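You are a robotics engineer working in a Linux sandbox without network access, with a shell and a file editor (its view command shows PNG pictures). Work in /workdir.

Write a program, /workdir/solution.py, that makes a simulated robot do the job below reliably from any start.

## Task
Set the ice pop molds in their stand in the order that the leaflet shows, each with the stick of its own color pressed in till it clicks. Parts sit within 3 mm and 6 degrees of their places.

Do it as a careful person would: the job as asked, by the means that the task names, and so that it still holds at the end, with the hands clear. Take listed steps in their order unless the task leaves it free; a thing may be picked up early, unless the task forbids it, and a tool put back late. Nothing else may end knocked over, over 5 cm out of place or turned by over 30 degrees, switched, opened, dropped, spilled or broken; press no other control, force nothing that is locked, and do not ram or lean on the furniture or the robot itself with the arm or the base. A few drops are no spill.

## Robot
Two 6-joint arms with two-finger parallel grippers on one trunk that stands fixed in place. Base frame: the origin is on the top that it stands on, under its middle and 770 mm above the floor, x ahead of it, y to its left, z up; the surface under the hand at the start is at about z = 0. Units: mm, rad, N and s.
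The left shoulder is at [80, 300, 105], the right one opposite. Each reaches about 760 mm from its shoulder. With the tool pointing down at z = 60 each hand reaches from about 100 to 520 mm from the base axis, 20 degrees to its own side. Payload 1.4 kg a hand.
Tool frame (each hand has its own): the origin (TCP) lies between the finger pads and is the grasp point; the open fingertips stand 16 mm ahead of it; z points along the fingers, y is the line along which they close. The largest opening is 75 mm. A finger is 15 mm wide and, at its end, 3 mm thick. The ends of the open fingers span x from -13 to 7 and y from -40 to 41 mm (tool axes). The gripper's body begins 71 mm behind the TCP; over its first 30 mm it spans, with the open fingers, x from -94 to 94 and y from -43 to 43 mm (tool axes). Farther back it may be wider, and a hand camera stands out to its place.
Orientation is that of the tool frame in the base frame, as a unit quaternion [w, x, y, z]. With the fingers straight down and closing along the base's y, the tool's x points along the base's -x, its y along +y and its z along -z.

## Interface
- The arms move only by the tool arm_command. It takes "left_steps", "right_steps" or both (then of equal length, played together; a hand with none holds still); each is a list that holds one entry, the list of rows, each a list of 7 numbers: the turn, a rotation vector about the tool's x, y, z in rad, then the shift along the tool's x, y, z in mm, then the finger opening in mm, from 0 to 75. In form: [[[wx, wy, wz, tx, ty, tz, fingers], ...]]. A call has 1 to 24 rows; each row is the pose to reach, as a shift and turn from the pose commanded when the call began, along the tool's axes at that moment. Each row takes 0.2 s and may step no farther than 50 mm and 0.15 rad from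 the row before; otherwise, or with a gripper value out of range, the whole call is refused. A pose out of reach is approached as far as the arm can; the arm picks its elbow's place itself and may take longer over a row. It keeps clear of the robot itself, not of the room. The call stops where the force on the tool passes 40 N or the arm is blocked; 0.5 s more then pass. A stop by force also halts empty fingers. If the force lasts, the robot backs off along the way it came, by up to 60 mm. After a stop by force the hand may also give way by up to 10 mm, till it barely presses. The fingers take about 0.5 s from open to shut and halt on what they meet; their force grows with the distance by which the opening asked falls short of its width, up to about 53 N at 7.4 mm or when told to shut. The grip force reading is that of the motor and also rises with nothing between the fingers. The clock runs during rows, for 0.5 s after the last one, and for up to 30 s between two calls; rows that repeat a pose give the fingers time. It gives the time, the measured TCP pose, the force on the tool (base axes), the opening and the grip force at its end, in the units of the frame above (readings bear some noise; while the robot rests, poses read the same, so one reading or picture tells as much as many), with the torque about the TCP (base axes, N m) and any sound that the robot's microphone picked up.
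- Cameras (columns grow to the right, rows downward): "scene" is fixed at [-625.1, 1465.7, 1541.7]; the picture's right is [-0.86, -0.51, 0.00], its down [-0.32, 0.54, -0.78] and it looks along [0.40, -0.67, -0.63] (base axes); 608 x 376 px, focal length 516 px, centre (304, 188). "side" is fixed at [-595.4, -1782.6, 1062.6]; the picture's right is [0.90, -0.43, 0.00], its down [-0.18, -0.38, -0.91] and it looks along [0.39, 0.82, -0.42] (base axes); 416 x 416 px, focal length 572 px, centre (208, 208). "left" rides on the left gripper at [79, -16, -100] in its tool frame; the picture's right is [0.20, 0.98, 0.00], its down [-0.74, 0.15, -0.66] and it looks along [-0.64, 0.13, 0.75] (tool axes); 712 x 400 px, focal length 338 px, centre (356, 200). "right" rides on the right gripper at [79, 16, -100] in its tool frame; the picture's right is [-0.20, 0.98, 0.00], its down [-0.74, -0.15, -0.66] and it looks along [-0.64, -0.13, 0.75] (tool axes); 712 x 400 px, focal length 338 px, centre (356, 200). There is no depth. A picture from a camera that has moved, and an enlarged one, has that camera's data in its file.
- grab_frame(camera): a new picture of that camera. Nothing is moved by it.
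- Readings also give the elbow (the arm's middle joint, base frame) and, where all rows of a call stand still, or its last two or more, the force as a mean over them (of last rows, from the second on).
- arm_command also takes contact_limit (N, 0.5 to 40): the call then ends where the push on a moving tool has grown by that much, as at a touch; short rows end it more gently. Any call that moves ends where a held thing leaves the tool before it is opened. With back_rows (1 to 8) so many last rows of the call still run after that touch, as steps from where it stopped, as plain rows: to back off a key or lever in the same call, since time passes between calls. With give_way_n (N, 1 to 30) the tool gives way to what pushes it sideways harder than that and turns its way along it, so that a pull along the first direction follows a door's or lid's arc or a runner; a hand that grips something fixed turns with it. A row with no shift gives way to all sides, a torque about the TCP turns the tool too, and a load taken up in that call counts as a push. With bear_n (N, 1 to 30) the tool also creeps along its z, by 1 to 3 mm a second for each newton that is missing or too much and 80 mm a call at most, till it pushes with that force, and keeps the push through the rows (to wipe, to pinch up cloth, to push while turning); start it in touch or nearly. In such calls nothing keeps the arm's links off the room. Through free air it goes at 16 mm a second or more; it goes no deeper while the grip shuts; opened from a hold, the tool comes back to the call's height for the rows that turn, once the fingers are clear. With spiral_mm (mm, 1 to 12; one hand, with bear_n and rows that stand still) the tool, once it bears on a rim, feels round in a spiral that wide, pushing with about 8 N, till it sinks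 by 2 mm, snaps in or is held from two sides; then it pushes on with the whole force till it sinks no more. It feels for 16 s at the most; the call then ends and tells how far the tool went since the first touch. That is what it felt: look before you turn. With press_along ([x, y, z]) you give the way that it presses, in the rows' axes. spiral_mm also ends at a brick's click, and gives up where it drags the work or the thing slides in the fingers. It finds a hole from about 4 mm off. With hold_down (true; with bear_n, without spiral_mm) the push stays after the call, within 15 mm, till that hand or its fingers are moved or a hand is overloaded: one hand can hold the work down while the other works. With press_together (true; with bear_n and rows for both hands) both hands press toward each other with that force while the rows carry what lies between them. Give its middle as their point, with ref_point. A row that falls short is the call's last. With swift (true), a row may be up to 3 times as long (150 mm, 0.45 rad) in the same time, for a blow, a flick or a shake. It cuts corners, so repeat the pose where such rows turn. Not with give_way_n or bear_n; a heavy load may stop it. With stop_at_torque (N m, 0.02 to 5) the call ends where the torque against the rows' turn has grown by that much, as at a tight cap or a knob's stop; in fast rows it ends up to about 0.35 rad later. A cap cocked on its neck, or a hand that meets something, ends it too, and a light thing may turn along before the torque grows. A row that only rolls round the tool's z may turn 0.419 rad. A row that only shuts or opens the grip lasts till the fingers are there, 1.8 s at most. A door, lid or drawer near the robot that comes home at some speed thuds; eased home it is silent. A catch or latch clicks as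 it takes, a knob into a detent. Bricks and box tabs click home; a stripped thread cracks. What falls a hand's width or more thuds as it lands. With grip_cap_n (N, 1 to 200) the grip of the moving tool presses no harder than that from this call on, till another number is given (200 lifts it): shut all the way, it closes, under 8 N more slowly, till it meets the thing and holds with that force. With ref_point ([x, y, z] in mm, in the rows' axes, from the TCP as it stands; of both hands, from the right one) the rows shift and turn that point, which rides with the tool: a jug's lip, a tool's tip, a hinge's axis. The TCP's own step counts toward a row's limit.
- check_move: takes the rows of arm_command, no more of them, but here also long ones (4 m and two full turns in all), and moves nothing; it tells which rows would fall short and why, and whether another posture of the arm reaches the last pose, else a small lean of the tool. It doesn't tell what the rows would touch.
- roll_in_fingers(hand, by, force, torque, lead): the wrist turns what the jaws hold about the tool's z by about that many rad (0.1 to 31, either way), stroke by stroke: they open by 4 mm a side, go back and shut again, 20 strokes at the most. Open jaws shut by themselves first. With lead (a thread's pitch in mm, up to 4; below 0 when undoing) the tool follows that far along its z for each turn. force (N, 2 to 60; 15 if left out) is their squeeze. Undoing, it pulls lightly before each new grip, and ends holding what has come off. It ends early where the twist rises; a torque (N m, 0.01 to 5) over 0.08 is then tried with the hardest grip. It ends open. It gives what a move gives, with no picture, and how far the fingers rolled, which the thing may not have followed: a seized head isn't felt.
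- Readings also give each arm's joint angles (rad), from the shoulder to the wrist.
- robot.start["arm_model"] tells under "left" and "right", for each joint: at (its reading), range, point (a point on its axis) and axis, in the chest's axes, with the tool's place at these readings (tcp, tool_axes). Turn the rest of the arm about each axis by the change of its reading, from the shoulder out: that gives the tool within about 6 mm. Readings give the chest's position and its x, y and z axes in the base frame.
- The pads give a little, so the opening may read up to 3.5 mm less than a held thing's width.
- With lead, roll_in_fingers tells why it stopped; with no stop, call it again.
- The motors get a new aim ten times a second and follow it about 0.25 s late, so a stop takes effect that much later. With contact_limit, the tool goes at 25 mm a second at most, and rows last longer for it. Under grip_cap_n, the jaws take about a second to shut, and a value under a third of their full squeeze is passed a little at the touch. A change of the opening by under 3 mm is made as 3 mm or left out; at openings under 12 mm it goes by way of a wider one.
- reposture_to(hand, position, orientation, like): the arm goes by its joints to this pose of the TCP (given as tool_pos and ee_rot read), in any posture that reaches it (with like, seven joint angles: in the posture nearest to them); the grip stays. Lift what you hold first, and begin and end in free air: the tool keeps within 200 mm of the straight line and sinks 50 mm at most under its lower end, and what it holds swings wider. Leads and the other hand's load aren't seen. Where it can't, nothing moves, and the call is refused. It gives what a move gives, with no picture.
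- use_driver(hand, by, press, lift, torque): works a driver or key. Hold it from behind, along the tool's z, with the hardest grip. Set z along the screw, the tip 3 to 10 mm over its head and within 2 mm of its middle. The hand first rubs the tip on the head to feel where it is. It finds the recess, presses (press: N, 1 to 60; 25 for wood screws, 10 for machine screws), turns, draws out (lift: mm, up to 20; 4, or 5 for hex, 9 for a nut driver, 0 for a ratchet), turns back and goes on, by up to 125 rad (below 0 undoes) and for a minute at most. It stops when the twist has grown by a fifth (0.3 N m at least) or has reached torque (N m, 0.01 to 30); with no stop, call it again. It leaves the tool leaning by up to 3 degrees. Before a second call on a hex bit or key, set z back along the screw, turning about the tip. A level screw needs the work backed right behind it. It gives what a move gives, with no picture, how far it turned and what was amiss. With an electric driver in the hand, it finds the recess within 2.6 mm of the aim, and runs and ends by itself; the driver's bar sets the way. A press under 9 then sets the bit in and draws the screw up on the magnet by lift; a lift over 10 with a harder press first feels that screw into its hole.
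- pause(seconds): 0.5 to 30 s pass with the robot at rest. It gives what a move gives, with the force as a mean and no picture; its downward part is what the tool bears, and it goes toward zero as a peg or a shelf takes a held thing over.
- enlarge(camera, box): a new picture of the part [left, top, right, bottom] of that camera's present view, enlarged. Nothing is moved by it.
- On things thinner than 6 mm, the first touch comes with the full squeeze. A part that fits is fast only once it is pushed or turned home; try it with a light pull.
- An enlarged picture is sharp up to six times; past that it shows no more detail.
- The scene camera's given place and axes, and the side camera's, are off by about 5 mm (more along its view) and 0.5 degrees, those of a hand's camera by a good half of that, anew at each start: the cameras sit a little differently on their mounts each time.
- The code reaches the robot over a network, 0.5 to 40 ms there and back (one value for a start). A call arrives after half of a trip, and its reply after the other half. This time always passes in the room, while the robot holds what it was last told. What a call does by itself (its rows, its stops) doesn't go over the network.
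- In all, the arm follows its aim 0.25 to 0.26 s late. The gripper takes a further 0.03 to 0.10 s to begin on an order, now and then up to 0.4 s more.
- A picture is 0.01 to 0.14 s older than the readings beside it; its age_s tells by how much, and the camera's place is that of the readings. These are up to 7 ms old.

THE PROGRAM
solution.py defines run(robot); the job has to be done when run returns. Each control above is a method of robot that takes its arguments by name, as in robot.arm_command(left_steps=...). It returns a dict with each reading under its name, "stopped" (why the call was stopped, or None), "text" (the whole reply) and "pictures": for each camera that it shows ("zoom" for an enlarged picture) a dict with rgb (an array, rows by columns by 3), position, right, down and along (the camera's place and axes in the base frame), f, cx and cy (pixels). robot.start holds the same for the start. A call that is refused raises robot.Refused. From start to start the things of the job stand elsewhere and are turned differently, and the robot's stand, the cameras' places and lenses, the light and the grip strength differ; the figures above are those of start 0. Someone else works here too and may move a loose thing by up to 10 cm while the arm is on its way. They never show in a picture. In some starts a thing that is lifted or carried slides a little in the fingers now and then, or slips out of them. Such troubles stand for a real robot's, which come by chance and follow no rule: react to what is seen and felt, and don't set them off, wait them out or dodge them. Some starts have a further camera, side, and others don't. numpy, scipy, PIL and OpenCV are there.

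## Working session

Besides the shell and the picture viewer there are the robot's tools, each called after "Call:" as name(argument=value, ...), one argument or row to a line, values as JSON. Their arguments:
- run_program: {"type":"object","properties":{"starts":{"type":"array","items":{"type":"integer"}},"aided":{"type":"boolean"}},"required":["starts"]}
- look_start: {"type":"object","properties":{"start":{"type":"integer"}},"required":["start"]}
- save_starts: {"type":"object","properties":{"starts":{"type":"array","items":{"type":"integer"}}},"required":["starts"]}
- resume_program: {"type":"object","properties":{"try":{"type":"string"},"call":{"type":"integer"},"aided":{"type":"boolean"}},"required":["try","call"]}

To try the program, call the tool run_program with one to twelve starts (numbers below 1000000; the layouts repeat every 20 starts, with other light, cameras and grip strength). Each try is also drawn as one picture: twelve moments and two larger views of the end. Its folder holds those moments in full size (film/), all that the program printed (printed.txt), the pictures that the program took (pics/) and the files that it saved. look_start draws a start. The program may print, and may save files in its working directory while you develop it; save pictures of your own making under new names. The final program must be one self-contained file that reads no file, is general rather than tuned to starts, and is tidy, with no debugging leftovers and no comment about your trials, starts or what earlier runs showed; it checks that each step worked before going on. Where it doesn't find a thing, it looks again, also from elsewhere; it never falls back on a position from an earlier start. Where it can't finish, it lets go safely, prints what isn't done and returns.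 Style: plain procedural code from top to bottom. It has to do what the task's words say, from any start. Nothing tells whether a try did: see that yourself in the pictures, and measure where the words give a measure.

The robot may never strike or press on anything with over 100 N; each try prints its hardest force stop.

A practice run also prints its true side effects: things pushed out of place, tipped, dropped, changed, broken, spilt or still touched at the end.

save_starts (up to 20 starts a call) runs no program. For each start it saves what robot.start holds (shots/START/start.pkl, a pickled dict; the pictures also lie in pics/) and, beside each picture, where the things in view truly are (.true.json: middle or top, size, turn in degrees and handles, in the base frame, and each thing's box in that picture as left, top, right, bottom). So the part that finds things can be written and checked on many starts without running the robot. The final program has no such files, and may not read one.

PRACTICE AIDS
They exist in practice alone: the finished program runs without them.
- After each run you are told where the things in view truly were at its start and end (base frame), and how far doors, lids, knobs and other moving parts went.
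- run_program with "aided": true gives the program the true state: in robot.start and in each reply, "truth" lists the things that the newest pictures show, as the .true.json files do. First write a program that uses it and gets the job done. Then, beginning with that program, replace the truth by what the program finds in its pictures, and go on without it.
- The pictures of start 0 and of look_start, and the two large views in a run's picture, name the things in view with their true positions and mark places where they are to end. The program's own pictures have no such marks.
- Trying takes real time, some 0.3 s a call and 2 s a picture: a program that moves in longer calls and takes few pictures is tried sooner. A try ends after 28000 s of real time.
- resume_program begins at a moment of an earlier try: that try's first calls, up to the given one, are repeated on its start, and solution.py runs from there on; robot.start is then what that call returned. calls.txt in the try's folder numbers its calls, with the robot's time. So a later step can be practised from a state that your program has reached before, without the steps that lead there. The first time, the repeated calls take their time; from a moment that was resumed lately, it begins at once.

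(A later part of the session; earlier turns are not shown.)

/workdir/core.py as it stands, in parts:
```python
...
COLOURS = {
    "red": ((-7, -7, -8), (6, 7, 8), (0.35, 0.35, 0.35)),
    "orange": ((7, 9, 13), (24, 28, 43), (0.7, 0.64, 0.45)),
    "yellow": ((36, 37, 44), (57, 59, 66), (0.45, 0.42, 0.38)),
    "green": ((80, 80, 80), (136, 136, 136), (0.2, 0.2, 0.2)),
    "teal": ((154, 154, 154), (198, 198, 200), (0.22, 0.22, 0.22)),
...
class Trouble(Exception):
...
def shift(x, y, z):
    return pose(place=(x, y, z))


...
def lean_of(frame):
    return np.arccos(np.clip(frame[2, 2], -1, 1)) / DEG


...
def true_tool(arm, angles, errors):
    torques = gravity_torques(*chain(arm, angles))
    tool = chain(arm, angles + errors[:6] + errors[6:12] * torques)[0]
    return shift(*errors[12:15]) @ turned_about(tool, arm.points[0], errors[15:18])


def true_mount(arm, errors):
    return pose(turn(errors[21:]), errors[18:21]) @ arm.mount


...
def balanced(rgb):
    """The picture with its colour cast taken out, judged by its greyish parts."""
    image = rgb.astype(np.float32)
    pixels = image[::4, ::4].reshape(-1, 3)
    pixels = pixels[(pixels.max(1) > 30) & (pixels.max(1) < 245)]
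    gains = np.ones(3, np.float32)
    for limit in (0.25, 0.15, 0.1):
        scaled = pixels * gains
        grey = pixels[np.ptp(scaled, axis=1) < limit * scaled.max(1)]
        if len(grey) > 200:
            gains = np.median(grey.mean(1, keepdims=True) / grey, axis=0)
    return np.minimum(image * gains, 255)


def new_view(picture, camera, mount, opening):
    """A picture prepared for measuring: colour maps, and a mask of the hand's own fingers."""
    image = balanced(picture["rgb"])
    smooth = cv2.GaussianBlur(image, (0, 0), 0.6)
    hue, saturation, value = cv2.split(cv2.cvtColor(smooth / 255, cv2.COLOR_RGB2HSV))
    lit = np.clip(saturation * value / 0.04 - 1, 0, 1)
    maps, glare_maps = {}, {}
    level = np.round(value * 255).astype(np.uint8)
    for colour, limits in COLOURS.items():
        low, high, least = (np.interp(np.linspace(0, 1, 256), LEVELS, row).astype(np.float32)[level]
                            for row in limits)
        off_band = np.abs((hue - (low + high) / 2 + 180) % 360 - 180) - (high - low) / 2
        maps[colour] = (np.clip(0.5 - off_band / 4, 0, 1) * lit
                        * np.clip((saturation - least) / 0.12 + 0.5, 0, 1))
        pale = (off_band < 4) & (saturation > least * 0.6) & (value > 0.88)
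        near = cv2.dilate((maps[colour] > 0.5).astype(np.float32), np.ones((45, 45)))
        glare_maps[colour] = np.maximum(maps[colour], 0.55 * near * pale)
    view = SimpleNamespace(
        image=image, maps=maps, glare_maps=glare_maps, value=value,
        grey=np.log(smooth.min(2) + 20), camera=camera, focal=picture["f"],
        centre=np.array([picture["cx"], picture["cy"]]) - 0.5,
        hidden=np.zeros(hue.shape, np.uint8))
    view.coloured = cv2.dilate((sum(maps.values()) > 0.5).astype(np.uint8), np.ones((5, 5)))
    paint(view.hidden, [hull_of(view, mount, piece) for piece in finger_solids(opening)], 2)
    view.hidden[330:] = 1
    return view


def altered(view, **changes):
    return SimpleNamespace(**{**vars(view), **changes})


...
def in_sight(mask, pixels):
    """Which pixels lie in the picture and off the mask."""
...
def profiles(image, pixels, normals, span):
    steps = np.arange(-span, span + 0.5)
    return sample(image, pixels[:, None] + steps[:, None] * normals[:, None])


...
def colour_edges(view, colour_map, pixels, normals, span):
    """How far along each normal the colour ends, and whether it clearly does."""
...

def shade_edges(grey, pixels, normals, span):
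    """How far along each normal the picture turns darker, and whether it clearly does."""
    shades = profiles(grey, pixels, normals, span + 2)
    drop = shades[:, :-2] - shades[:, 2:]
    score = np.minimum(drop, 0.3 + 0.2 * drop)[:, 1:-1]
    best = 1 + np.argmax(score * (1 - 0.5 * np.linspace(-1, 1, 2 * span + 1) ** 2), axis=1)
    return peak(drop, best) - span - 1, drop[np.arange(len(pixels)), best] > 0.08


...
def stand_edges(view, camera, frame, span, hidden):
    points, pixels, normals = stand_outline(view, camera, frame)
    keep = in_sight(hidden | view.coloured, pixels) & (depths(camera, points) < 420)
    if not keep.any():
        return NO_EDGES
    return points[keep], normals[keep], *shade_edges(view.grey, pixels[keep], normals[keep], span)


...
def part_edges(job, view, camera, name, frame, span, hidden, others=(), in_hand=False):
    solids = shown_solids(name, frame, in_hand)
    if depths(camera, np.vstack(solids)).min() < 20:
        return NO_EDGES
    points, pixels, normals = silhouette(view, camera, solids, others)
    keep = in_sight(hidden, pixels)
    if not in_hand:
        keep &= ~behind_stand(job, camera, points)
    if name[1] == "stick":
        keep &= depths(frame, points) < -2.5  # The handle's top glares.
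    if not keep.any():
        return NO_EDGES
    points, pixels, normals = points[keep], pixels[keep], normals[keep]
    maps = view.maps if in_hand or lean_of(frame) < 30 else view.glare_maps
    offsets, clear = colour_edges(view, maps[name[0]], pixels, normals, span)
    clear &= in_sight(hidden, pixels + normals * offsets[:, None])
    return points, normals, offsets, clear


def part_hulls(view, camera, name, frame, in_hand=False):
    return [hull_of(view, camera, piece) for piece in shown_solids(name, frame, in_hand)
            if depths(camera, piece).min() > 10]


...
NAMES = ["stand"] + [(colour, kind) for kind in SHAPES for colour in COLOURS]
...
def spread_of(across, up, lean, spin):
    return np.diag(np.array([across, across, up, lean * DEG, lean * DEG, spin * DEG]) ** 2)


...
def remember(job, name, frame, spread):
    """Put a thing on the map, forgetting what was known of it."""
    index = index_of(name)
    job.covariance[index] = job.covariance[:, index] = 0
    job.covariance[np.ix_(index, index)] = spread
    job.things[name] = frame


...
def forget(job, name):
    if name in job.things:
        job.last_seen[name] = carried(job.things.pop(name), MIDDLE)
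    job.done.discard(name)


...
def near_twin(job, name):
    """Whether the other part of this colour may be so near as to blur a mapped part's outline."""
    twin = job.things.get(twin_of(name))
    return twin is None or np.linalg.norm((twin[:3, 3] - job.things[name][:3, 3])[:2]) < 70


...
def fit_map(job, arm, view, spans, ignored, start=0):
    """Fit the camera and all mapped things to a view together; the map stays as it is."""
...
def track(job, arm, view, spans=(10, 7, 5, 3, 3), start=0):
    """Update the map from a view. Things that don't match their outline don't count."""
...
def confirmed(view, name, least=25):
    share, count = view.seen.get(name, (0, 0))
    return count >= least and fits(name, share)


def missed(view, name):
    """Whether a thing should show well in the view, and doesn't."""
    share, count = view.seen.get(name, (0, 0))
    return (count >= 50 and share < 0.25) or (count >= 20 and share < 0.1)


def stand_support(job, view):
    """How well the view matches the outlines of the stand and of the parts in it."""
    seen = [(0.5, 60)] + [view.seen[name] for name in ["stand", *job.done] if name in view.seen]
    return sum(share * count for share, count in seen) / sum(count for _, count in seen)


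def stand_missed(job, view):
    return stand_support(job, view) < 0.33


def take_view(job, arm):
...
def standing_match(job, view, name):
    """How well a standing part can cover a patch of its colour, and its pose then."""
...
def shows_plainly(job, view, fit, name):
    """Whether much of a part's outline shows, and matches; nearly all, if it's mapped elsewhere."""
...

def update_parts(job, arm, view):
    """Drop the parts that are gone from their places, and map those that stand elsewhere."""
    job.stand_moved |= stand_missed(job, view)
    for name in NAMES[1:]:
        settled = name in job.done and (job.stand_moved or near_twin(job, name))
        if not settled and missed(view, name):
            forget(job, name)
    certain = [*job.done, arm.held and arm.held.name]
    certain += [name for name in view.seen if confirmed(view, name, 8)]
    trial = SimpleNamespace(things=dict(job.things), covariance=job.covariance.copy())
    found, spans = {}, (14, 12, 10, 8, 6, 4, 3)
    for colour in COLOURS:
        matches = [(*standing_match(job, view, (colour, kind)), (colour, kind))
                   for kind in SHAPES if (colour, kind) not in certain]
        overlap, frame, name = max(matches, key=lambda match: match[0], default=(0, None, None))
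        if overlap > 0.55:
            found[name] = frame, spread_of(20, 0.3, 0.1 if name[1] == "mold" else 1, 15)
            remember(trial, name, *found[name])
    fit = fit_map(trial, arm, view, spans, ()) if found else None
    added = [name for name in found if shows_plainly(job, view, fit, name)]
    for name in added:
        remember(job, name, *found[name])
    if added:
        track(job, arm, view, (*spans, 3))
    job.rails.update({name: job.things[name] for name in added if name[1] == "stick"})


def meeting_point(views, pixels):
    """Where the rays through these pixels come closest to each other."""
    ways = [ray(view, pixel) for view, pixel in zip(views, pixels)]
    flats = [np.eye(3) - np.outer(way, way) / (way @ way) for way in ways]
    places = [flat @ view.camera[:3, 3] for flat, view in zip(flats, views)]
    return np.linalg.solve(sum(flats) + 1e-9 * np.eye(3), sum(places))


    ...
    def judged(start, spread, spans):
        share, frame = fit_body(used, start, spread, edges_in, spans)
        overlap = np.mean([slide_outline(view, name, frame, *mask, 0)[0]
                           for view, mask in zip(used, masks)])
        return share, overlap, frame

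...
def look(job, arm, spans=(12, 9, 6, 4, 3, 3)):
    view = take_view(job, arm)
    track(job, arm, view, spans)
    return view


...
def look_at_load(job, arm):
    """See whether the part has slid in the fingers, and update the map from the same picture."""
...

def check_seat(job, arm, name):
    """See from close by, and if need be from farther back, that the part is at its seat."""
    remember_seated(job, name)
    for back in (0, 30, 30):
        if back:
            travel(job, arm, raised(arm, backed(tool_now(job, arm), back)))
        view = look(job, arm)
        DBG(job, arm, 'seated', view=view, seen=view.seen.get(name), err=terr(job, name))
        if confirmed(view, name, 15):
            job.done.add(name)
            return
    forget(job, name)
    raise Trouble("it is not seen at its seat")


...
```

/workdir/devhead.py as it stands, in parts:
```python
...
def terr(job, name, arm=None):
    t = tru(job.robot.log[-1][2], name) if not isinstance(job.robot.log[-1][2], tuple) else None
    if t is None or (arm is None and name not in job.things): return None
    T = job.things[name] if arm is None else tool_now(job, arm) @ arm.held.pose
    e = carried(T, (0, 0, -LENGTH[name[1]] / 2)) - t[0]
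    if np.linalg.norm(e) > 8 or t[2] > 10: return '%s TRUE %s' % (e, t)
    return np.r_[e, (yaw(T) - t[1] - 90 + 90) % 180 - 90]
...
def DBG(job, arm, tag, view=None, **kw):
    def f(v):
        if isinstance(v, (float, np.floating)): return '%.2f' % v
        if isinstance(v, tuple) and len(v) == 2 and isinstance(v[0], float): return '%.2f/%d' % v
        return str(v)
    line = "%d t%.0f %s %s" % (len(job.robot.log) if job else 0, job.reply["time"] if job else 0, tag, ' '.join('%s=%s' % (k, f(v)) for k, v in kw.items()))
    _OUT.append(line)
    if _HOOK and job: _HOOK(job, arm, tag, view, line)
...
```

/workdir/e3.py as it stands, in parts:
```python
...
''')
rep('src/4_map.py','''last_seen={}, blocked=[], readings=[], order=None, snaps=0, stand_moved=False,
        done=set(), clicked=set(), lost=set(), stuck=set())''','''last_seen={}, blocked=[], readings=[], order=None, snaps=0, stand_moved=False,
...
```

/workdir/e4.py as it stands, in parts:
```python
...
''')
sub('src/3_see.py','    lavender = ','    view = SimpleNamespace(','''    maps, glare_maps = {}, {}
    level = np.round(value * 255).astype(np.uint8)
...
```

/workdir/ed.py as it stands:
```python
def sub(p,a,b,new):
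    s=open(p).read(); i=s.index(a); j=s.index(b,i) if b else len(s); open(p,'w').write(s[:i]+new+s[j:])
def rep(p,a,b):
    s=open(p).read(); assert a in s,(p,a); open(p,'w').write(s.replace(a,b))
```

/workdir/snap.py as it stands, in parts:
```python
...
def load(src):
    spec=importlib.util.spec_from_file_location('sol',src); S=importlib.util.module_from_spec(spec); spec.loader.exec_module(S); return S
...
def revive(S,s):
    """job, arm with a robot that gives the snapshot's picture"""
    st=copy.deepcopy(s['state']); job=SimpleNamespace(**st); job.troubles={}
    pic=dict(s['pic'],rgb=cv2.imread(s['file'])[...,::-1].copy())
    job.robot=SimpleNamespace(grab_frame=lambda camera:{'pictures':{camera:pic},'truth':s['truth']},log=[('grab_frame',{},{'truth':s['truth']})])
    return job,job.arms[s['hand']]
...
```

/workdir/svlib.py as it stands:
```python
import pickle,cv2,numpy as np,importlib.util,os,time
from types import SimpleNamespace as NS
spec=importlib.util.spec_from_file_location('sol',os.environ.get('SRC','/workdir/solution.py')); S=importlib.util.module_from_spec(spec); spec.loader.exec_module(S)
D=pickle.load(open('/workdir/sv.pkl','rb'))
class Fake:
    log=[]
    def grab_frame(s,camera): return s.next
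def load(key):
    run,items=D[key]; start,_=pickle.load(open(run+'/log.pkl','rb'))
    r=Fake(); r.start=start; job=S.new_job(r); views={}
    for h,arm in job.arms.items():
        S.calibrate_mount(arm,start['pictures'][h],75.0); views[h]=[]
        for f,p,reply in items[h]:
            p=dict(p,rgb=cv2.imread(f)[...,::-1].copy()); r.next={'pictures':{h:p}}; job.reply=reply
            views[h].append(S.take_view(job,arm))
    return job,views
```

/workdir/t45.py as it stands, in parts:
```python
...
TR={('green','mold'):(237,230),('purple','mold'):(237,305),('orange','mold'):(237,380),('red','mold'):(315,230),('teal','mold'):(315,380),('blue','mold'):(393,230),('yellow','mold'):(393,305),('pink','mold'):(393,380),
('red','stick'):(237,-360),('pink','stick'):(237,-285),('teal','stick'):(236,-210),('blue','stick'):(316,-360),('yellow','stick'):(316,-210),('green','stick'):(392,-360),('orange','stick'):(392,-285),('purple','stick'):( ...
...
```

View /workdir/v/a.png

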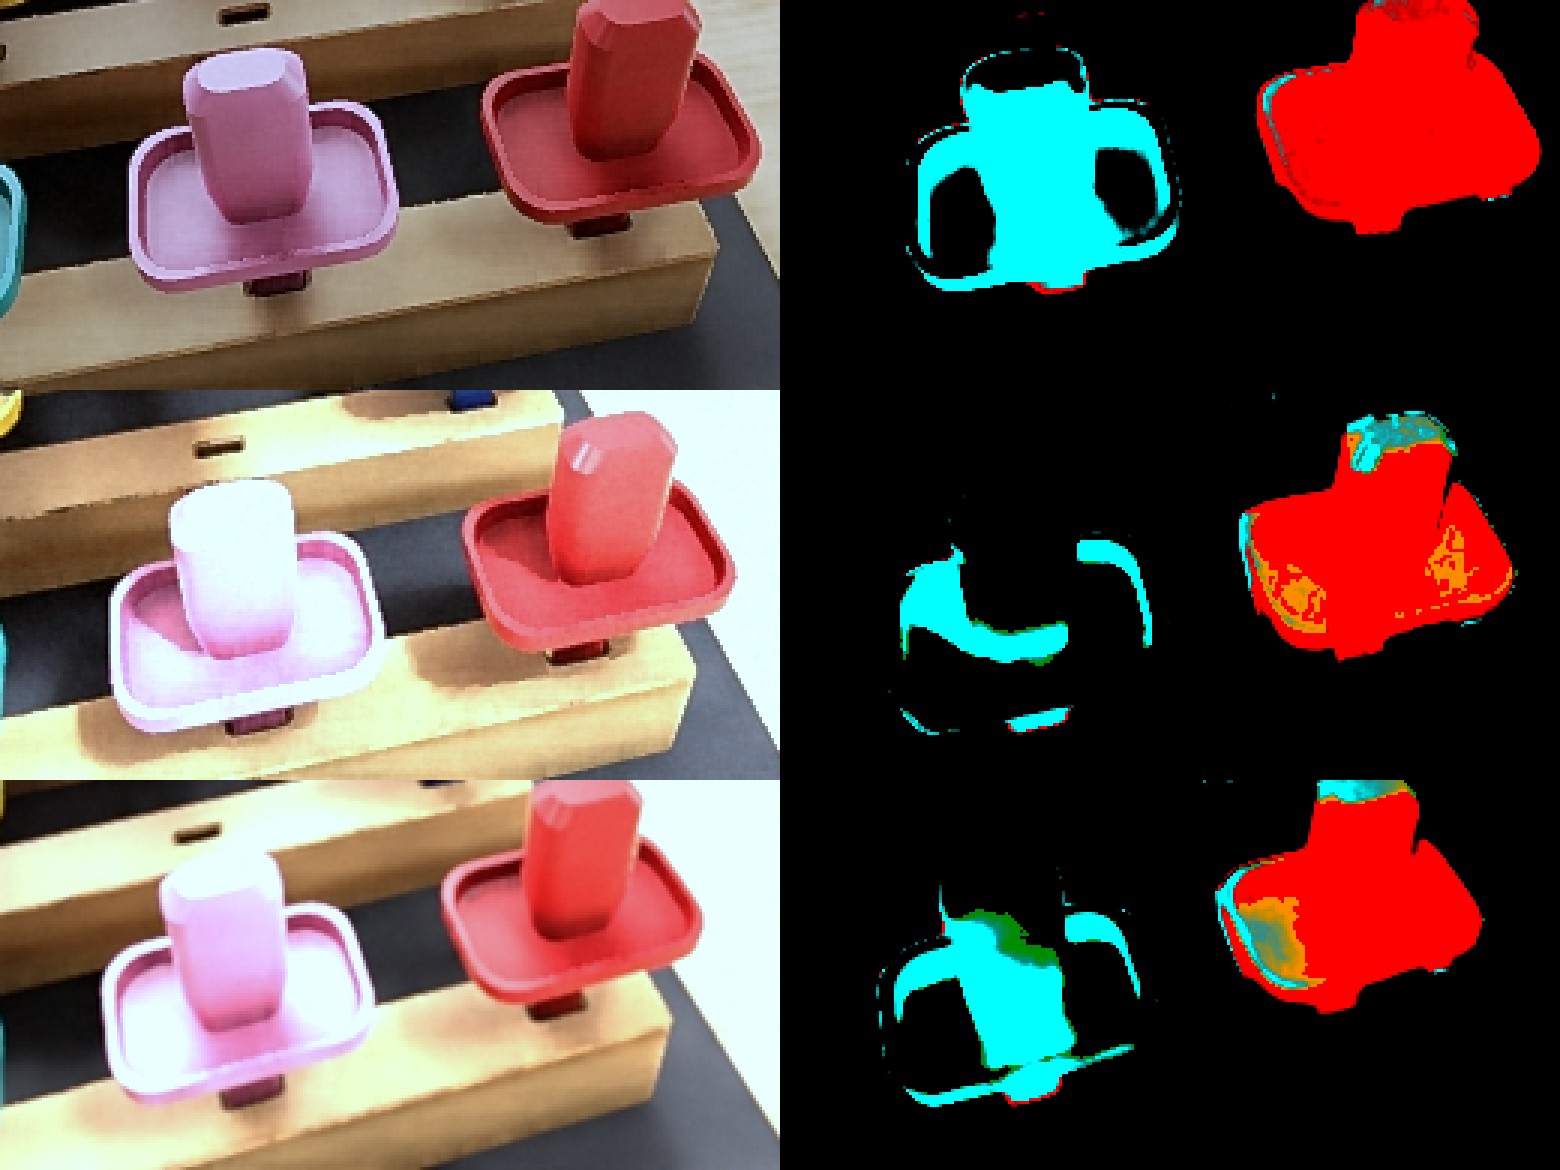

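```bash
cd /workdir && cp core.py core_v2.py && python3 - <<'EOF'
from ed import *
p='src/3_see.py'
rep(p,'''    image = rgb.astype(np.float32)
    pixels = image[::4, ::4].reshape(-1, 3)
''','''    pixels = rgb[::4, ::4].reshape(-1, 3).astype(np.float32)
''')
rep(p,'''    return np.minimum(image * gains, 255)
''','''    levels = np.linspace(0, 1, 256)[:, None]
    curves = 255 * np.minimum(levels * gains ** (1 - levels ** 12), 1)  # White stays white.
    return curves.astype(np.float32)[rgb, np.arange(3)]
''')
rep(p,'''    maps, glare_maps = {}, {}
''','''    maps, glare_maps, washed_maps = {}, {}, {}
''')
rep(p,'''        pale = (off_band < 4) & (saturation > least * 0.6) & (value > 0.88)
        near = cv2.dilate((maps[colour] > 0.5).astype(np.float32), np.ones((45, 45)))
        glare_maps[colour] = np.maximum(maps[colour], 0.55 * near * pale)
    view = SimpleNamespace(
        image=image, maps=maps, glare_maps=glare_maps, value=value,
''','''        elsewhere = cv2.dilate((maps[colour] <= 0.5).astype(np.uint8), np.ones((2, 2)))
        away = cv2.distanceTransform(elsewhere, cv2.DIST_L2, 3)
        pale = (off_band < 4) & (saturation > least * 0.6) & (value > 0.88)
        washed = (value > 0.55) & (saturation < np.where(off_band < 45, 0.45, 0.12))
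        glare_maps[colour] = np.maximum(maps[colour], np.float32(0.55) * (pale & (away < 26)))
        washed_maps[colour] = np.maximum(maps[colour], washed * np.clip(1.5 - away / 20, 0, 1))
    view = SimpleNamespace(
        image=image, maps=maps, glare_maps=glare_maps, washed_maps=washed_maps, value=value,
''')
rep(p,'''    view.coloured = cv2''','''    view.burnt = cv2.erode((smooth.min(2) > 232).astype(np.uint8), np.ones((7, 7)))
    view.coloured = cv2''')
rep(p,'''def shade_edges(''','''def washed_edges(view, colour, pixels, normals, span):
    """Colour edges of a part whose upper faces may be washed out, and which can be judged.

    Where such a face lies before a pale ground, its outline does not show.
    """
    plain, washed = view.maps[colour], view.washed_maps[colour]
    offsets, clear = colour_edges(view, plain, pixels, normals, span)
    outer, ends = colour_edges(view, washed, pixels, normals, span)
    ends &= ~clear | ((np.abs(outer) < np.abs(offsets)) & (outer < offsets + 10))
    offsets, clear = np.where(ends, outer, offsets), clear | ends
    blank = profiles(washed - plain, pixels, normals, 1).min(1) > 0.5
    return offsets, clear, ~blank | (clear & (np.abs(offsets) < 1.6))


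def shade_edges(''')
rep(p,'''    keep = in_sight(hidden | view.coloured, pixels) &''','''    keep = in_sight(hidden | view.coloured | view.burnt, pixels) &''')
sub(p,'''    maps = view.maps if in_hand or lean_of(frame) < 30''','''def part_hulls''','''    if in_hand or lean_of(frame) > 30:
        maps, keep = view.maps if in_hand else view.glare_maps, slice(None)
        offsets, clear = colour_edges(view, maps[name[0]], pixels, normals, span)
    else:
        offsets, clear, keep = washed_edges(view, name[0], pixels, normals, span)
    clear &= in_sight(hidden, pixels + normals * offsets[:, None])
    return points[keep], normals[keep], offsets[keep], clear[keep]


''')
EOF
./build.sh; cat > u2.py <<'EOF'
# single-step comparison on snapshots: u2.py SRC GAIN RUNS...
import sys,pickle,cv2,numpy as np,collections
import snap; from snap import *
S=load(sys.argv[1]); S.DBG=lambda *a,**k:None
exec(open('devhead.py').read().split('_OUT = []')[0].split("def yaw")[1].join(['def yaw','']),vars(S))
gain=float(sys.argv[2]); np.set_printoptions(precision=2,suppress=True,linewidth=200)
def brighter(job,hand,g):
    pic=job.robot.grab_frame(camera=hand)['pictures'][hand]
    pic['rgb']=np.clip(pic['rgb']*g,0,255).astype(np.uint8)
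for run in sys.argv[3:]:
    L=pickle.load(open(f'snaps/{run}.pkl','rb')); R=collections.defaultdict(list); bad=[]
    seen=collections.Counter()
    for s in L:
        if s['who'] in('survey',) or 'stand' not in s['state']['things']: continue
        seen[s['who']]+=1
        if s['who'] in('search','views_of') and seen[s['who']]%4: continue
        job,arm=revive(S,s); brighter(job,s['hand'],gain)
        view=S.look_at_load(job,arm) if s['who']=='look_at_load' else S.look(job,arm)
        R['support'].append(S.stand_support(job,view))
        if S.stand_missed(job,view): bad.append((s['call'],'stand'))
        for n,(sh,c) in view.seen.items():
            e=None if n=='stand' else S.terr(job,n)
            if isinstance(e,str) or c<15: continue
            k='stand' if n=='stand' else ('pink ' if n[0]=='pink' else '')+n[1]+('*' if n in job.done else '')
            R[k].append(sh)
            if n!='stand' and (S.missed(view,n) or (n==s['name'] and s['who']=='check_part' and sh<.35)): bad.append((s['call'],n[0][:3]+n[1][0]))
        if s['who']=='look_at_load':
            e=S.terr(job,arm.held.name,arm); m=S.terr(job,(arm.held.name[0],'mold'))
            if isinstance(e,np.ndarray) and isinstance(m,np.ndarray): R['rel'].append(e-m)
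            sh,c=view.seen.get((arm.held.name[0],'mold'),(0,0))
            if c>12 and sh<.1: bad.append((s['call'],'gone'))
    rel=np.array(R.pop('rel',[np.zeros(4)]))
    print(run,' '.join('%s %.2f/%.2f'%(k,np.percentile(v,10),np.median(v)) for k,v in sorted(R.items())))
    print('    rel mean',rel.mean(0),'rms',np.sqrt((rel**2).mean(0)),'false alarms',len(bad),bad[:12])
EOF
export OMP_NUM_THREADS=1 OPENBLAS_NUM_THREADS=1
python3 u2.py core_v2.py 1 049_start95 049_start96 049_start81 > /tmp/o1 2>&1 & python3 u2.py core.py 1 049_start95 049_start96 049_start81 > /tmp/o2 2>&1; wait; cat /tmp/o1; echo; cat /tmp/o2
```

```text
049_start95 mold 0.91/1.00 mold* 0.39/0.95 pink mold 0.91/0.91 pink mold* 0.00/0.28 pink stick 0.23/0.79 stand 0.13/0.66 stick 0.48/0.81 stick* 0.77/0.92 support 0.48/0.59
    rel mean [ 0.38  1.39 -1.85  0.52] rms [1.28 1.59 1.97 0.95] false alarms 33 [(128, 'yels'), (378, 'stand'), (378, 'oram'), (394, 'pinm'), (414, 'stand'), (414, 'oram'), (430, 'pinm'), (451, 'stand'), (451, 'oram'), (469, 'pinm'), (488, 'stand'), (488, 'oram')]
049_start96 mold 0.83/0.94 mold* 0.40/0.84 pink mold 0.83/0.95 pink mold* 0.06/0.56 pink stick 0.54/0.78 pink stick* 0.29/0.48 stand 0.26/0.72 stick 0.63/0.82 stick* 0.60/0.77 support 0.45/0.62
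    rel mean [ 1.25  1.12 -1.57  0.06] rms [1.73 1.31 1.9  0.97] false alarms 12 [(212, 'stand'), (212, 'yelm'), (265, 'yelm'), (278, 'pinm'), (300, 'yelm'), (313, 'yelm'), (313, 'gone'), (328, 'pinm'), (351, 'pinm'), (351, 'yelm'), (351, 'gone'), (516, 'pinm')]
049_start81 mold 0.75/0.93 mold* 0.72/0.89 pink mold 0.75/0.90 pink mold* 0.54/0.71 pink stick 0.59/0.82 pink stick* 0.68/0.76 stand 0.68/0.96 stick 0.72/0.84 stick* 0.73/0.83 support 0.50/0.74
    rel mean [-0.32  0.8  -0.77  0.22] rms [0.58 0.94 0.88 0.68] false alarms 0 []

049_start95 mold 0.98/1.00 mold* 0.89/1.00 pink mold 0.98/0.98 pink mold* 0.88/0.96 pink stick 0.79/0.91 stand 0.44/0.74 stick 0.75/0.90 stick* 0.87/0.96 support 0.50/0.67
    rel mean [ 0.35  1.41 -1.82  0.53] rms [1.26 1.61 1.94 0.95] false alarms 0 []
049_start96 mold 0.96/0.99 mold* 0.88/1.00 pink mold 0.88/0.97 pink mold* 0.89/1.00 pink stick 0.84/0.92 pink stick* 0.77/0.81 stand 0.46/0.81 stick 0.82/0.91 stick* 0.82/1.00 support 0.50/0.76
    rel mean [ 1.58  1.09 -1.83  0.15] rms [2.17 1.29 2.26 0.83] false alarms 0 []
049_start81 mold 0.93/1.00 mold* 0.83/0.96 pink mold 0.90/0.97 pink mold* 0.61/0.96 pink stick 0.91/0.95 pink stick* 0.83/0.85 stand 0.68/0.97 stick 0.78/0.91 stick* 0.85/0.94 support 0.50/0.78
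    rel mean [-0.3   0.79 -0.8   0.22] rms [0.59 0.94 0.9  0.68] false alarms 0 []
```

```bash
cd /workdir && cat > u3.py <<'EOF'
# wrong map poses: how often are they flagged / wrongly confirmed
import sys,pickle,cv2,numpy as np,collections
from snap import *
S=load(sys.argv[1]); S.DBG=lambda *a,**k:None
rng=np.random.default_rng(0); np.set_printoptions(precision=2,suppress=True,linewidth=200)
for run in sys.argv[2:]:
    L=pickle.load(open(f'snaps/{run}.pkl','rb')); R=collections.defaultdict(list); cnt=collections.Counter()
    for s in L:
        who=s['who']
        if who not in('check_part','check_seat','look_at_load'): continue
        key=(who,s['name'] or s['state']['arms'][s['hand']].held.name); cnt[key]+=1
        if cnt[key]>1: continue
        job0,arm=revive(S,s); view=S.take_view(job0,arm)
        def trial(change):
            job=SimpleNamespace(**copy.deepcopy({k:v for k,v in vars(job0).items() if k!='robot'})); a=job.arms[s['hand']]
            change(job,a); v=S.altered(view); v.camera=S.true_tool(a,v.angles,a.errors)@S.true_mount(a,a.errors)
            S.track(job,a,v,(12,9,6,4,3,3)); return job,v
        t=rng.uniform(0,6.3); d=np.array([np.cos(t),np.sin(t),0]); n=s['name']
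        if who=='check_part':
            for m in (6,12,30):
                job,v=trial(lambda j,a: j.things.__setitem__(n,S.shift(*(m*d))@j.things[n]))
                sh,c=v.seen.get(n,(0,0)); R['part %02d flagged'%m].append(c>12 and sh<.35); R['part %02d confirmed'%m].append(S.confirmed(v,n,8))
        if who=='check_seat':
            for m in (5,10,28):
                job,v=trial(lambda j,a: j.things.__setitem__(n,S.shift(0,0,-m)@j.things[n]))
                R['seat %s %02d confirmed'%(n[1],m)].append(S.confirmed(v,n,15))
        if who=='look_at_load':
            for m in (10,25):
                def mv(j,a):
                    for o in ['stand',*j.done]: j.things[o]=S.shift(*(m*d))@j.things[o]
                job,v=trial(mv); R['stand %02d flagged'%m].append(S.stand_missed(job,v))
            job,v0=trial(lambda j,a:None); d3=rng.normal(size=3); d3*=4/np.linalg.norm(d3)
            def off(j,a):
                a.errors[12:15]+=d3; i=a.index[12:15]; j.covariance[i,i]+=9
            job,v=trial(off); R['conv mm'].append(np.linalg.norm(v.camera[:3,3]-v0.camera[:3,3]))
    print(run,' | '.join('%s %.2f'%(k,np.mean(v)) for k,v in sorted(R.items())))
EOF
export OMP_NUM_THREADS=1 OPENBLAS_NUM_THREADS=1
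python3 u3.py core_v2.py 049_start95 049_start96 049_start81 > /tmp/o1 2>&1 & python3 u3.py core.py 049_start95 049_start96 049_start81 > /tmp/o2 2>&1; wait; cat /tmp/o1; echo; cat /tmp/o2; cat t45.py
```

```text
049_start95 conv mm 0.63 | part 06 confirmed 0.12 | part 06 flagged 0.88 | part 12 confirmed 0.00 | part 12 flagged 1.00 | part 30 confirmed 0.00 | part 30 flagged 1.00 | seat mold 05 confirmed 0.00 | seat mold 10 confirmed 0.00 | seat mold 28 confirmed 0.00 | seat stick 05 confirmed 1.00 | seat stick 10 confirmed 0.00 | seat stick 28 confirmed 0.00 | stand 10 flagged 0.50 | stand 25 flagged 1.00
049_start96 conv mm 0.55 | part 06 confirmed 0.06 | part 06 flagged 0.94 | part 12 confirmed 0.00 | part 12 flagged 1.00 | part 30 confirmed 0.00 | part 30 flagged 0.94 | seat mold 05 confirmed 0.00 | seat mold 10 confirmed 0.00 | seat mold 28 confirmed 0.00 | seat stick 05 confirmed 0.88 | seat stick 10 confirmed 0.00 | seat stick 28 confirmed 0.00 | stand 10 flagged 0.38 | stand 25 flagged 1.00
049_start81 conv mm 0.32 | part 06 confirmed 0.06 | part 06 flagged 0.94 | part 12 confirmed 0.00 | part 12 flagged 1.00 | part 30 confirmed 0.00 | part 30 flagged 1.00 | seat mold 05 confirmed 0.00 | seat mold 10 confirmed 0.00 | seat mold 28 confirmed 0.00 | seat stick 05 confirmed 1.00 | seat stick 10 confirmed 0.00 | seat stick 28 confirmed 0.00 | stand 10 flagged 0.25 | stand 25 flagged 0.94

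049_start95 conv mm 0.55 | part 06 confirmed 0.19 | part 06 flagged 0.75 | part 12 confirmed 0.06 | part 12 flagged 0.88 | part 30 confirmed 0.00 | part 30 flagged 1.00 | seat mold 05 confirmed 0.00 | seat mold 10 confirmed 0.00 | seat mold 28 confirmed 0.00 | seat stick 05 confirmed 1.00 | seat stick 10 confirmed 0.25 | seat stick 28 confirmed 0.00 | stand 10 flagged 0.44 | stand 25 flagged 1.00
049_start96 conv mm 0.71 | part 06 confirmed 0.12 | part 06 flagged 0.81 | part 12 confirmed 0.06 | part 12 flagged 0.94 | part 30 confirmed 0.00 | part 30 flagged 1.00 | seat mold 05 confirmed 0.00 | seat mold 10 confirmed 0.00 | seat mold 28 confirmed 0.00 | seat stick 05 confirmed 1.00 | seat stick 10 confirmed 0.50 | seat stick 28 confirmed 0.00 | stand 10 flagged 0.25 | stand 25 flagged 1.00
049_start81 conv mm 0.36 | part 06 confirmed 0.06 | part 06 flagged 0.69 | part 12 confirmed 0.00 | part 12 flagged 1.00 | part 30 confirmed 0.00 | part 30 flagged 1.00 | seat mold 05 confirmed 0.00 | seat mold 10 confirmed 0.00 | seat mold 28 confirmed 0.00 | seat stick 05 confirmed 1.00 | seat stick 10 confirmed 0.75 | seat stick 28 confirmed 0.00 | stand 10 flagged 0.44 | stand 25 flagged 1.00
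from svlib import *
import sys
TR={('green','mold'):(237,230),('purple','mold'):(237,305),('orange','mold'):(237,380),('red','mold'):(315,230),('teal','mold'):(315,380),('blue','mold'):(393,230),('yellow','mold'):(393,305),('pink','mold'):(393,380),
('red','stick'):(237,-360),('pink','stick'):(237,-285),('teal','stick'):(236,-210),('blue','stick'):(316,-360),('yellow','stick'):(316,-210),('green','stick'):(392,-360),('orange','stick'):(392,-285),('purple','stick'):(392,-210),'stand':(325,10)}
S.take_turn=lambda *a:None; S.travel=lambda *a:None; S.lookout=lambda *a:None
for key in sorted(D,key=int)[int(sys.argv[1])::2]:
    job,views=load(key); S._OUT.clear()
    it={h:iter(v) for h,v in views.items()}
    tv=S.take_view
    def take(job,arm):
        try: return next(it[arm.hand])
        except StopIteration: raise S.Trouble('none')
    S.take_view=take; S.get_clear=lambda job:None
    try: S.map_table(job)
    except S.Trouble as e: print(e)
    S.take_view=tv
    E=np.array([job.things[n][:2,3]-TR[n] for n in TR if n in job.things])
    print(key,' '.join(l.split(' ',2)[2].split(' miss=')[0].replace('share=','').replace('stand score=','s') for l in S._OUT if ' survey ' not in l and 'surveyed' not in l),'missing',[n for n in TR if n not in job.things],'err',E.mean(0),np.abs(E-E.mean(0)).max(0),len(job.readings),len(set(job.readings)),flush=True)
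```

```bash
cd /workdir && cat svlib.py; ls runs/*/log.pkl | wc -l
```

```text
import pickle,cv2,numpy as np,importlib.util,os,time
from types import SimpleNamespace as NS
spec=importlib.util.spec_from_file_location('sol',os.environ.get('SRC','/workdir/solution.py')); S=importlib.util.module_from_spec(spec); spec.loader.exec_module(S)
D=pickle.load(open('/workdir/sv.pkl','rb'))
class Fake:
    log=[]
    def grab_frame(s,camera): return s.next
def load(key):
    run,items=D[key]; start,_=pickle.load(open(run+'/log.pkl','rb'))
    r=Fake(); r.start=start; job=S.new_job(r); views={}
    for h,arm in job.arms.items():
        S.calibrate_mount(arm,start['pictures'][h],75.0); views[h]=[]
        for f,p,reply in items[h]:
            p=dict(p,rgb=cv2.imread(f)[...,::-1].copy()); r.next={'pictures':{h:p}}; job.reply=reply
            views[h].append(S.take_view(job,arm))
    return job,views
83
```

```bash
cd /workdir && python3 - <<'EOF'
import pickle,glob,os
D=pickle.load(open('sv.pkl','rb')); print(len(D),sorted(D,key=int))
for run in sorted(glob.glob('/workdir/runs/04[1-9]_*')):
    if not os.path.exists(run+'/log.pkl'): continue
    key=run.split('start')[1]
    start,log=pickle.load(open(run+'/log.pkl','rb'))
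    if key in D or start['time']>0: continue
    items={'left':[],'right':[]}; last=start
    files={c:sorted((f for f in glob.glob(f'{run}/pics/*_{c}.png') if '/000_' not in f),key=lambda f:int(os.path.basename(f).split('_')[0])) for c in items}
    for n,kw,r in log:
        if n=='arm_command': last=r
        if n=='grab_frame':
            h=kw['camera']
            if len(items[h])<6: items[h].append((files[h][len(items[h])],r['pictures'][h],last))
    D[key]=(run,items)
pickle.dump(D,open('sv.pkl','wb')); print(len(D))
EOF
python3 - <<'EOF'
from ed import *
import os; os.chdir('/workdir')
rep('svlib.py',"p=dict(p,rgb=cv2.imread(f)[...,::-1].copy())","p=dict(p,rgb=np.clip(cv2.imread(f)[...,::-1]*float(os.environ.get('GAIN',1)),0,255).astype(np.uint8))")
p='src/4_map.py'
rep(p,'''        matches = [(*standing_match(job, view, (colour, kind)), (colour, kind))
                   for kind in SHAPES if (colour, kind) not in certain]
''','''        matches = [(*standing_match(job, shown, (colour, kind)), (colour, kind))
                   for kind in SHAPES if (colour, kind) not in certain
                   for shown in (view, altered(view, maps=view.washed_maps))]
''')
EOF
./build.sh; cat core.py devhead.py > dev_now.py; cat core_v2.py devhead.py > dev_old.py
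export OMP_NUM_THREADS=1 OPENBLAS_NUM_THREADS=1
time (for k in 0 1; do SRC=/workdir/dev_now.py python3 t45.py $k > /tmp/s$k 2>&1 & done; wait); cat /tmp/s0 /tmp/s1 | sort -n | cut -c1-230
```

```text
19 ['4', '5', '6', '7', '8', '9', '10', '11', '12', '13', '40', '41', '42', '43', '53', '54', '63', '64', '65']
26
4 s116.40 lock 0.97 count=309 maha=1.33 s109.00 lock 0.96 count=300 maha=6.82 missing [] err [-2.1 -1.6] [1.2 1.9] 5 1
5 s116.00 lock 0.97 count=314 maha=0.22 s97.00 lock 0.93 count=295 maha=1.85 missing [] err [-1. -3.] [5.7 2.7] 5 1
6 s102.20 lock 0.92 count=318 maha=2.14 s102.00 lock 0.94 count=300 maha=5.32 missing [('teal', 'stick'), ('green', 'stick')] err [-2.4  2.3] [2.5 1.9] 5 1
7 s122.40 lock 0.97 count=330 maha=2.92 s113.20 lock 0.97 count=302 maha=3.74 missing [] err [6.3 1.5] [3.5 2.4] 6 1
8 s106.20 lock 0.94 count=308 maha=0.08 s98.20 lock 0.94 count=287 maha=4.75 missing [('pink', 'stick')] err [-2.5 -1.2] [4.5 2.4] 6 1
9 s90.40 lock 0.88 count=316 maha=0.18 s72.40 lock 0.86 count=275 maha=2.22 missing [] err [ 0.3 -2.6] [2.3 2.5] 5 1
10 s92.80 lock 0.88 count=332 maha=3.41 s89.20 lock 0.93 count=268 maha=2.06 missing [] err [4.7 0.6] [5.5 2.5] 5 1
11 s102.40 lock 0.91 count=331 maha=0.19 s97.20 lock 0.92 count=303 maha=3.64 missing [] err [ 1.9 -2.8] [3.7 2.6] 4 1
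12 s83.00 lock 0.86 count=321 maha=0.11 s95.40 lock 0.94 count=281 maha=2.93 missing [] err [ 0.6 -2.7] [3.2 2.6] 6 1
13 s115.60 lock 0.97 count=309 maha=0.87 s95.60 lock 0.94 count=271 maha=4.85 missing [] err [-7.  -6.7] [4.8 2.8] 5 1
16 s97.60 lock 0.88 count=328 maha=0.18 s73.40 lock 0.84 count=301 maha=3.48 missing [('pink', 'stick')] err [-0.5 -2.3] [2.7 2.6] 7 1
40 s96.20 lock 0.90 count=309 maha=1.68 s78.00 lock 0.83 count=319 maha=11.22 missing [] err [3.2 4.1] [3.5 2.4] 6 1
41 s119.00 lock 0.98 count=310 maha=1.52 s105.76 lock 0.95 count=297 maha=1.15 missing [('pink', 'stick')] err [-6.2 -1.8] [1.3 2.9] 4 1
42 s95.00 lock 0.88 count=330 maha=0.63 s79.14 lock 0.85 count=310 maha=10.10 missing [] err [-0.1 -0.1] [1.6 2.6] 6 1
43 s117.80 lock 0.96 count=326 maha=4.01 s109.60 lock 0.95 count=309 maha=9.99 missing [('pink', 'stick')] err [7.1 2.5] [3.4 2.7] 7 1
53 s103.60 lock 0.92 count=319 maha=1.03 s86.80 lock 0.90 count=268 maha=3.46 missing [] err [-7.9 -4.8] [3.6 3.3] 5 1
54 s123.60 lock 0.98 count=319 maha=1.99 s96.20 lock 0.92 count=298 maha=6.15 missing [('orange', 'stick')] err [3.2 1.4] [1. 2.] 7 1
63 s120.20 lock 0.97 count=318 maha=3.71 s105.40 lock 0.95 count=306 maha=8.95 missing [('pink', 'stick')] err [9.2 1.8] [3.3 2.3] 7 1
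64 s121.20 lock 0.98 count=318 maha=1.08 s101.80 lock 0.94 count=302 maha=6.60 missing [('pink', 'stick')] err [-0.7 -1.4] [1.4 1.5] 7 1
65 s128.80 lock 0.97 count=347 maha=0.18 s51.79 lock 0.79 count=276 maha=2.39 missing [] err [-1.7 -3.4] [6.6 2.8] 6 1
70 s109.80 lock 0.92 count=347 maha=2.97 s93.80 lock 0.94 count=272 maha=2.01 missing [('pink', 'stick')] err [3.6 2. ] [1.3 2. ] 6 1
73 s118.80 lock 0.97 count=316 maha=1.12 s79.30 lock 0.90 count=263 maha=3.36 missing [] err [-8.1 -4.9] [4.6 3.4] 4 1
75 s96.40 lock 0.89 count=331 maha=0.90 s75.60 lock 0.86 count=295 maha=1.31 missing [] err [ 0.7 -5. ] [6.6 3.4] 8 1
81 s117.00 lock 0.98 count=305 maha=1.64 s111.97 lock 0.97 count=300 maha=1.18 missing [] err [-6.5 -0.5] [12.7  1.4] 3 1
95 s81.95 lock 0.84 count=333 maha=0.91 s82.00 lock 0.91 count=260 maha=1.67 missing [] err [ 1.4 -5.9] [4.2 2.9] 6 1
96 s124.00 lock 0.98 count=321 maha=0.21 s81.74 lock 0.93 count=241 maha=3.80 missing [] err [ 0.  -2.1] [6.8 3.4] 6 1
real	3m1.331s
user	5m52.452s
sys	0m2.167s
```

```bash
cd /workdir && python3 - <<'EOF'
from ed import *
p='src/4_map.py'
sub(p,'def update_parts','def meeting_point','''def add_standing(job, arm, view, maps):
    """Map the parts that these colour maps show standing where none was known."""
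    certain = [*job.done, arm.held and arm.held.name]
    certain += [name for name in view.seen if confirmed(view, name, 8)]
    trial = SimpleNamespace(things=dict(job.things), covariance=job.covariance.copy())
    found, spans = {}, (14, 12, 10, 8, 6, 4, 3)
    for colour in COLOURS:
        matches = [(*standing_match(job, altered(view, maps=maps), (colour, kind)), (colour, kind))
                   for kind in SHAPES if (colour, kind) not in certain]
        overlap, frame, name = max(matches, key=lambda match: match[0], default=(0, None, None))
        if overlap > 0.55:
            found[name] = frame, spread_of(20, 0.3, 0.1 if name[1] == "mold" else 1, 15)
            remember(trial, name, *found[name])
    fit = fit_map(trial, arm, view, spans, ()) if found else None
    added = [name for name in found if shows_plainly(job, view, fit, name)]
    DBG(job, arm, 'found', washed=maps is not view.maps, added=added, fits={n: (fit.seen.get(n), fit.frames[n][:2, 3]) for n in found}) if found else 0
    for name in added:
        remember(job, name, *found[name])
    if added:
        track(job, arm, view, (*spans, 3))
    job.rails.update({name: job.things[name] for name in added if name[1] == "stick"})


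def update_parts(job, arm, view):
    """Drop the parts that are gone from their places, and map those that stand elsewhere."""
    job.stand_moved |= stand_missed(job, view)
    for name in NAMES[1:]:
        settled = name in job.done and (job.stand_moved or near_twin(job, name))
        if not settled and missed(view, name):
            forget(job, name)
    for maps in (view.maps, view.washed_maps):
        add_standing(job, arm, view, maps)


''')
rep('t45.py',"if ' survey ' not in l and","if ' survey ' not in l and ' found ' not in l and")
rep('t45.py',"for key in sorted(D,key=int)[int(sys.argv[1])::2]:","for key in sys.argv[2:] or sorted(D,key=int)[int(sys.argv[1])::2]:")
open('t45.py','a').write("    if sys.argv[2:]: print('\\n'.join(l.replace('np.float64','').replace('array','') for l in S._OUT if ' found ' in l)); print({n:np.round(job.things[n][:2,3]-TR[n]-E.mean(0),1).tolist() for n in TR if n in job.things})\n")
EOF
./build.sh; cat core.py devhead.py > dev_now.py
export OMP_NUM_THREADS=1 OPENBLAS_NUM_THREADS=1
time (for k in 0 1; do SRC=/workdir/dev_now.py python3 t45.py $k > /tmp/s$k 2>&1 & done; wait); cat /tmp/s0 /tmp/s1 | sort -n | cut -c1-230
```

```text
4 s116.40 lock 0.97 count=309 maha=1.33 s109.00 lock 0.96 count=300 maha=6.82 missing [] err [-2.4 -2.1] [1.1 1.7] 5 1
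5 s116.00 lock 0.97 count=314 maha=0.22 s97.00 lock 0.93 count=295 maha=1.85 missing [] err [-1.2 -3.1] [5.7 2.6] 5 1
6 s102.20 lock 0.92 count=318 maha=2.14 s102.00 lock 0.94 count=300 maha=5.29 missing [] err [-2.8  2.3] [9.8 1.7] 5 1
7 s122.40 lock 0.97 count=330 maha=2.92 s113.20 lock 0.97 count=302 maha=3.91 missing [] err [5.4 2.4] [2.8 2.1] 6 1
8 s106.20 lock 0.94 count=308 maha=0.08 s98.20 lock 0.94 count=287 maha=4.75 missing [] err [-2.8 -0.9] [4.3 2.6] 6 1
9 s90.40 lock 0.88 count=316 maha=0.18 s72.40 lock 0.86 count=275 maha=2.22 missing [] err [ 0.4 -2.7] [2.3 2.4] 5 1
10 s92.80 lock 0.88 count=332 maha=3.41 s89.20 lock 0.93 count=268 maha=2.04 missing [] err [4.3 0.4] [2.5 2.4] 5 1
11 s102.40 lock 0.91 count=331 maha=0.19 s97.20 lock 0.91 count=303 maha=3.72 missing [] err [ 1.8 -2.7] [3.8 2.4] 6 1
12 s83.00 lock 0.86 count=321 maha=0.11 s95.40 lock 0.94 count=281 maha=3.08 missing [] err [-0.1 -2.1] [3.  2.4] 6 1
13 s115.60 lock 0.97 count=309 maha=0.87 s95.60 lock 0.94 count=271 maha=4.63 missing [] err [-6.9 -7. ] [5.6 2.8] 5 1
16 s97.60 lock 0.88 count=328 maha=0.18 s73.40 lock 0.84 count=301 maha=3.64 missing [] err [-0.5 -2.3] [3.  2.6] 7 1
40 s96.20 lock 0.90 count=309 maha=1.68 s78.00 lock 0.83 count=319 maha=11.31 missing [] err [3.  4.9] [4.2 2.3] 6 1
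41 s119.00 lock 0.98 count=310 maha=1.52 s105.76 lock 0.95 count=297 maha=1.13 missing [] err [-7.2 -2.4] [2.4 3. ] 4 1
42 s95.00 lock 0.88 count=330 maha=0.63 s79.14 lock 0.85 count=310 maha=10.03 missing [] err [0.6 0.5] [1.4 2.3] 6 1
43 s117.80 lock 0.96 count=326 maha=4.01 s109.60 lock 0.95 count=309 maha=10.00 missing [] err [7.  2.5] [3.2 2.9] 7 1
53 s103.60 lock 0.92 count=319 maha=1.03 s86.80 lock 0.90 count=268 maha=3.48 missing [] err [-8.2 -5. ] [3.9 3.2] 5 1
54 s123.60 lock 0.98 count=319 maha=1.99 s96.20 lock 0.92 count=298 maha=6.18 missing [] err [2.9 1.1] [2.7 1.8] 7 1
63 s120.20 lock 0.97 count=318 maha=3.71 s105.40 lock 0.95 count=306 maha=8.96 missing [] err [9.1 1.8] [3.2 2.4] 7 1
64 s121.20 lock 0.98 count=318 maha=1.08 s101.80 lock 0.94 count=302 maha=6.59 missing [] err [-0.7 -1.4] [1.5 1.6] 7 1
65 s128.80 lock 0.97 count=347 maha=0.18 s51.79 lock 0.79 count=276 maha=2.38 missing [] err [-1.7 -3.3] [6.3 2.6] 6 1
70 s109.80 lock 0.92 count=347 maha=2.97 s93.80 lock 0.94 count=272 maha=2.01 missing [] err [3.9 2.1] [1.1 1.9] 6 1
73 s118.80 lock 0.97 count=316 maha=1.12 s79.30 lock 0.90 count=263 maha=3.33 missing [] err [-8.7 -4.7] [3.9 2.9] 3 1
75 s96.40 lock 0.89 count=331 maha=0.90 s75.60 lock 0.86 count=295 maha=1.34 missing [] err [ 0.2 -5.2] [7.  3.4] 8 1
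81 s117.00 lock 0.98 count=305 maha=1.64 s111.97 lock 0.97 count=300 maha=1.19 missing [] err [-6.1 -0.5] [1.1 1.4] 3 1
95 s81.95 lock 0.84 count=333 maha=0.91 s82.00 lock 0.91 count=260 maha=2.24 missing [] err [ 0.5 -7.3] [7.3 3.4] 6 1
96 s124.00 lock 0.98 count=321 maha=0.21 s81.74 lock 0.93 count=241 maha=3.80 missing [] err [ 0.  -2.3] [6.6 3.6] 6 1
real	3m2.878s
user	5m54.288s
sys	0m1.878s
```

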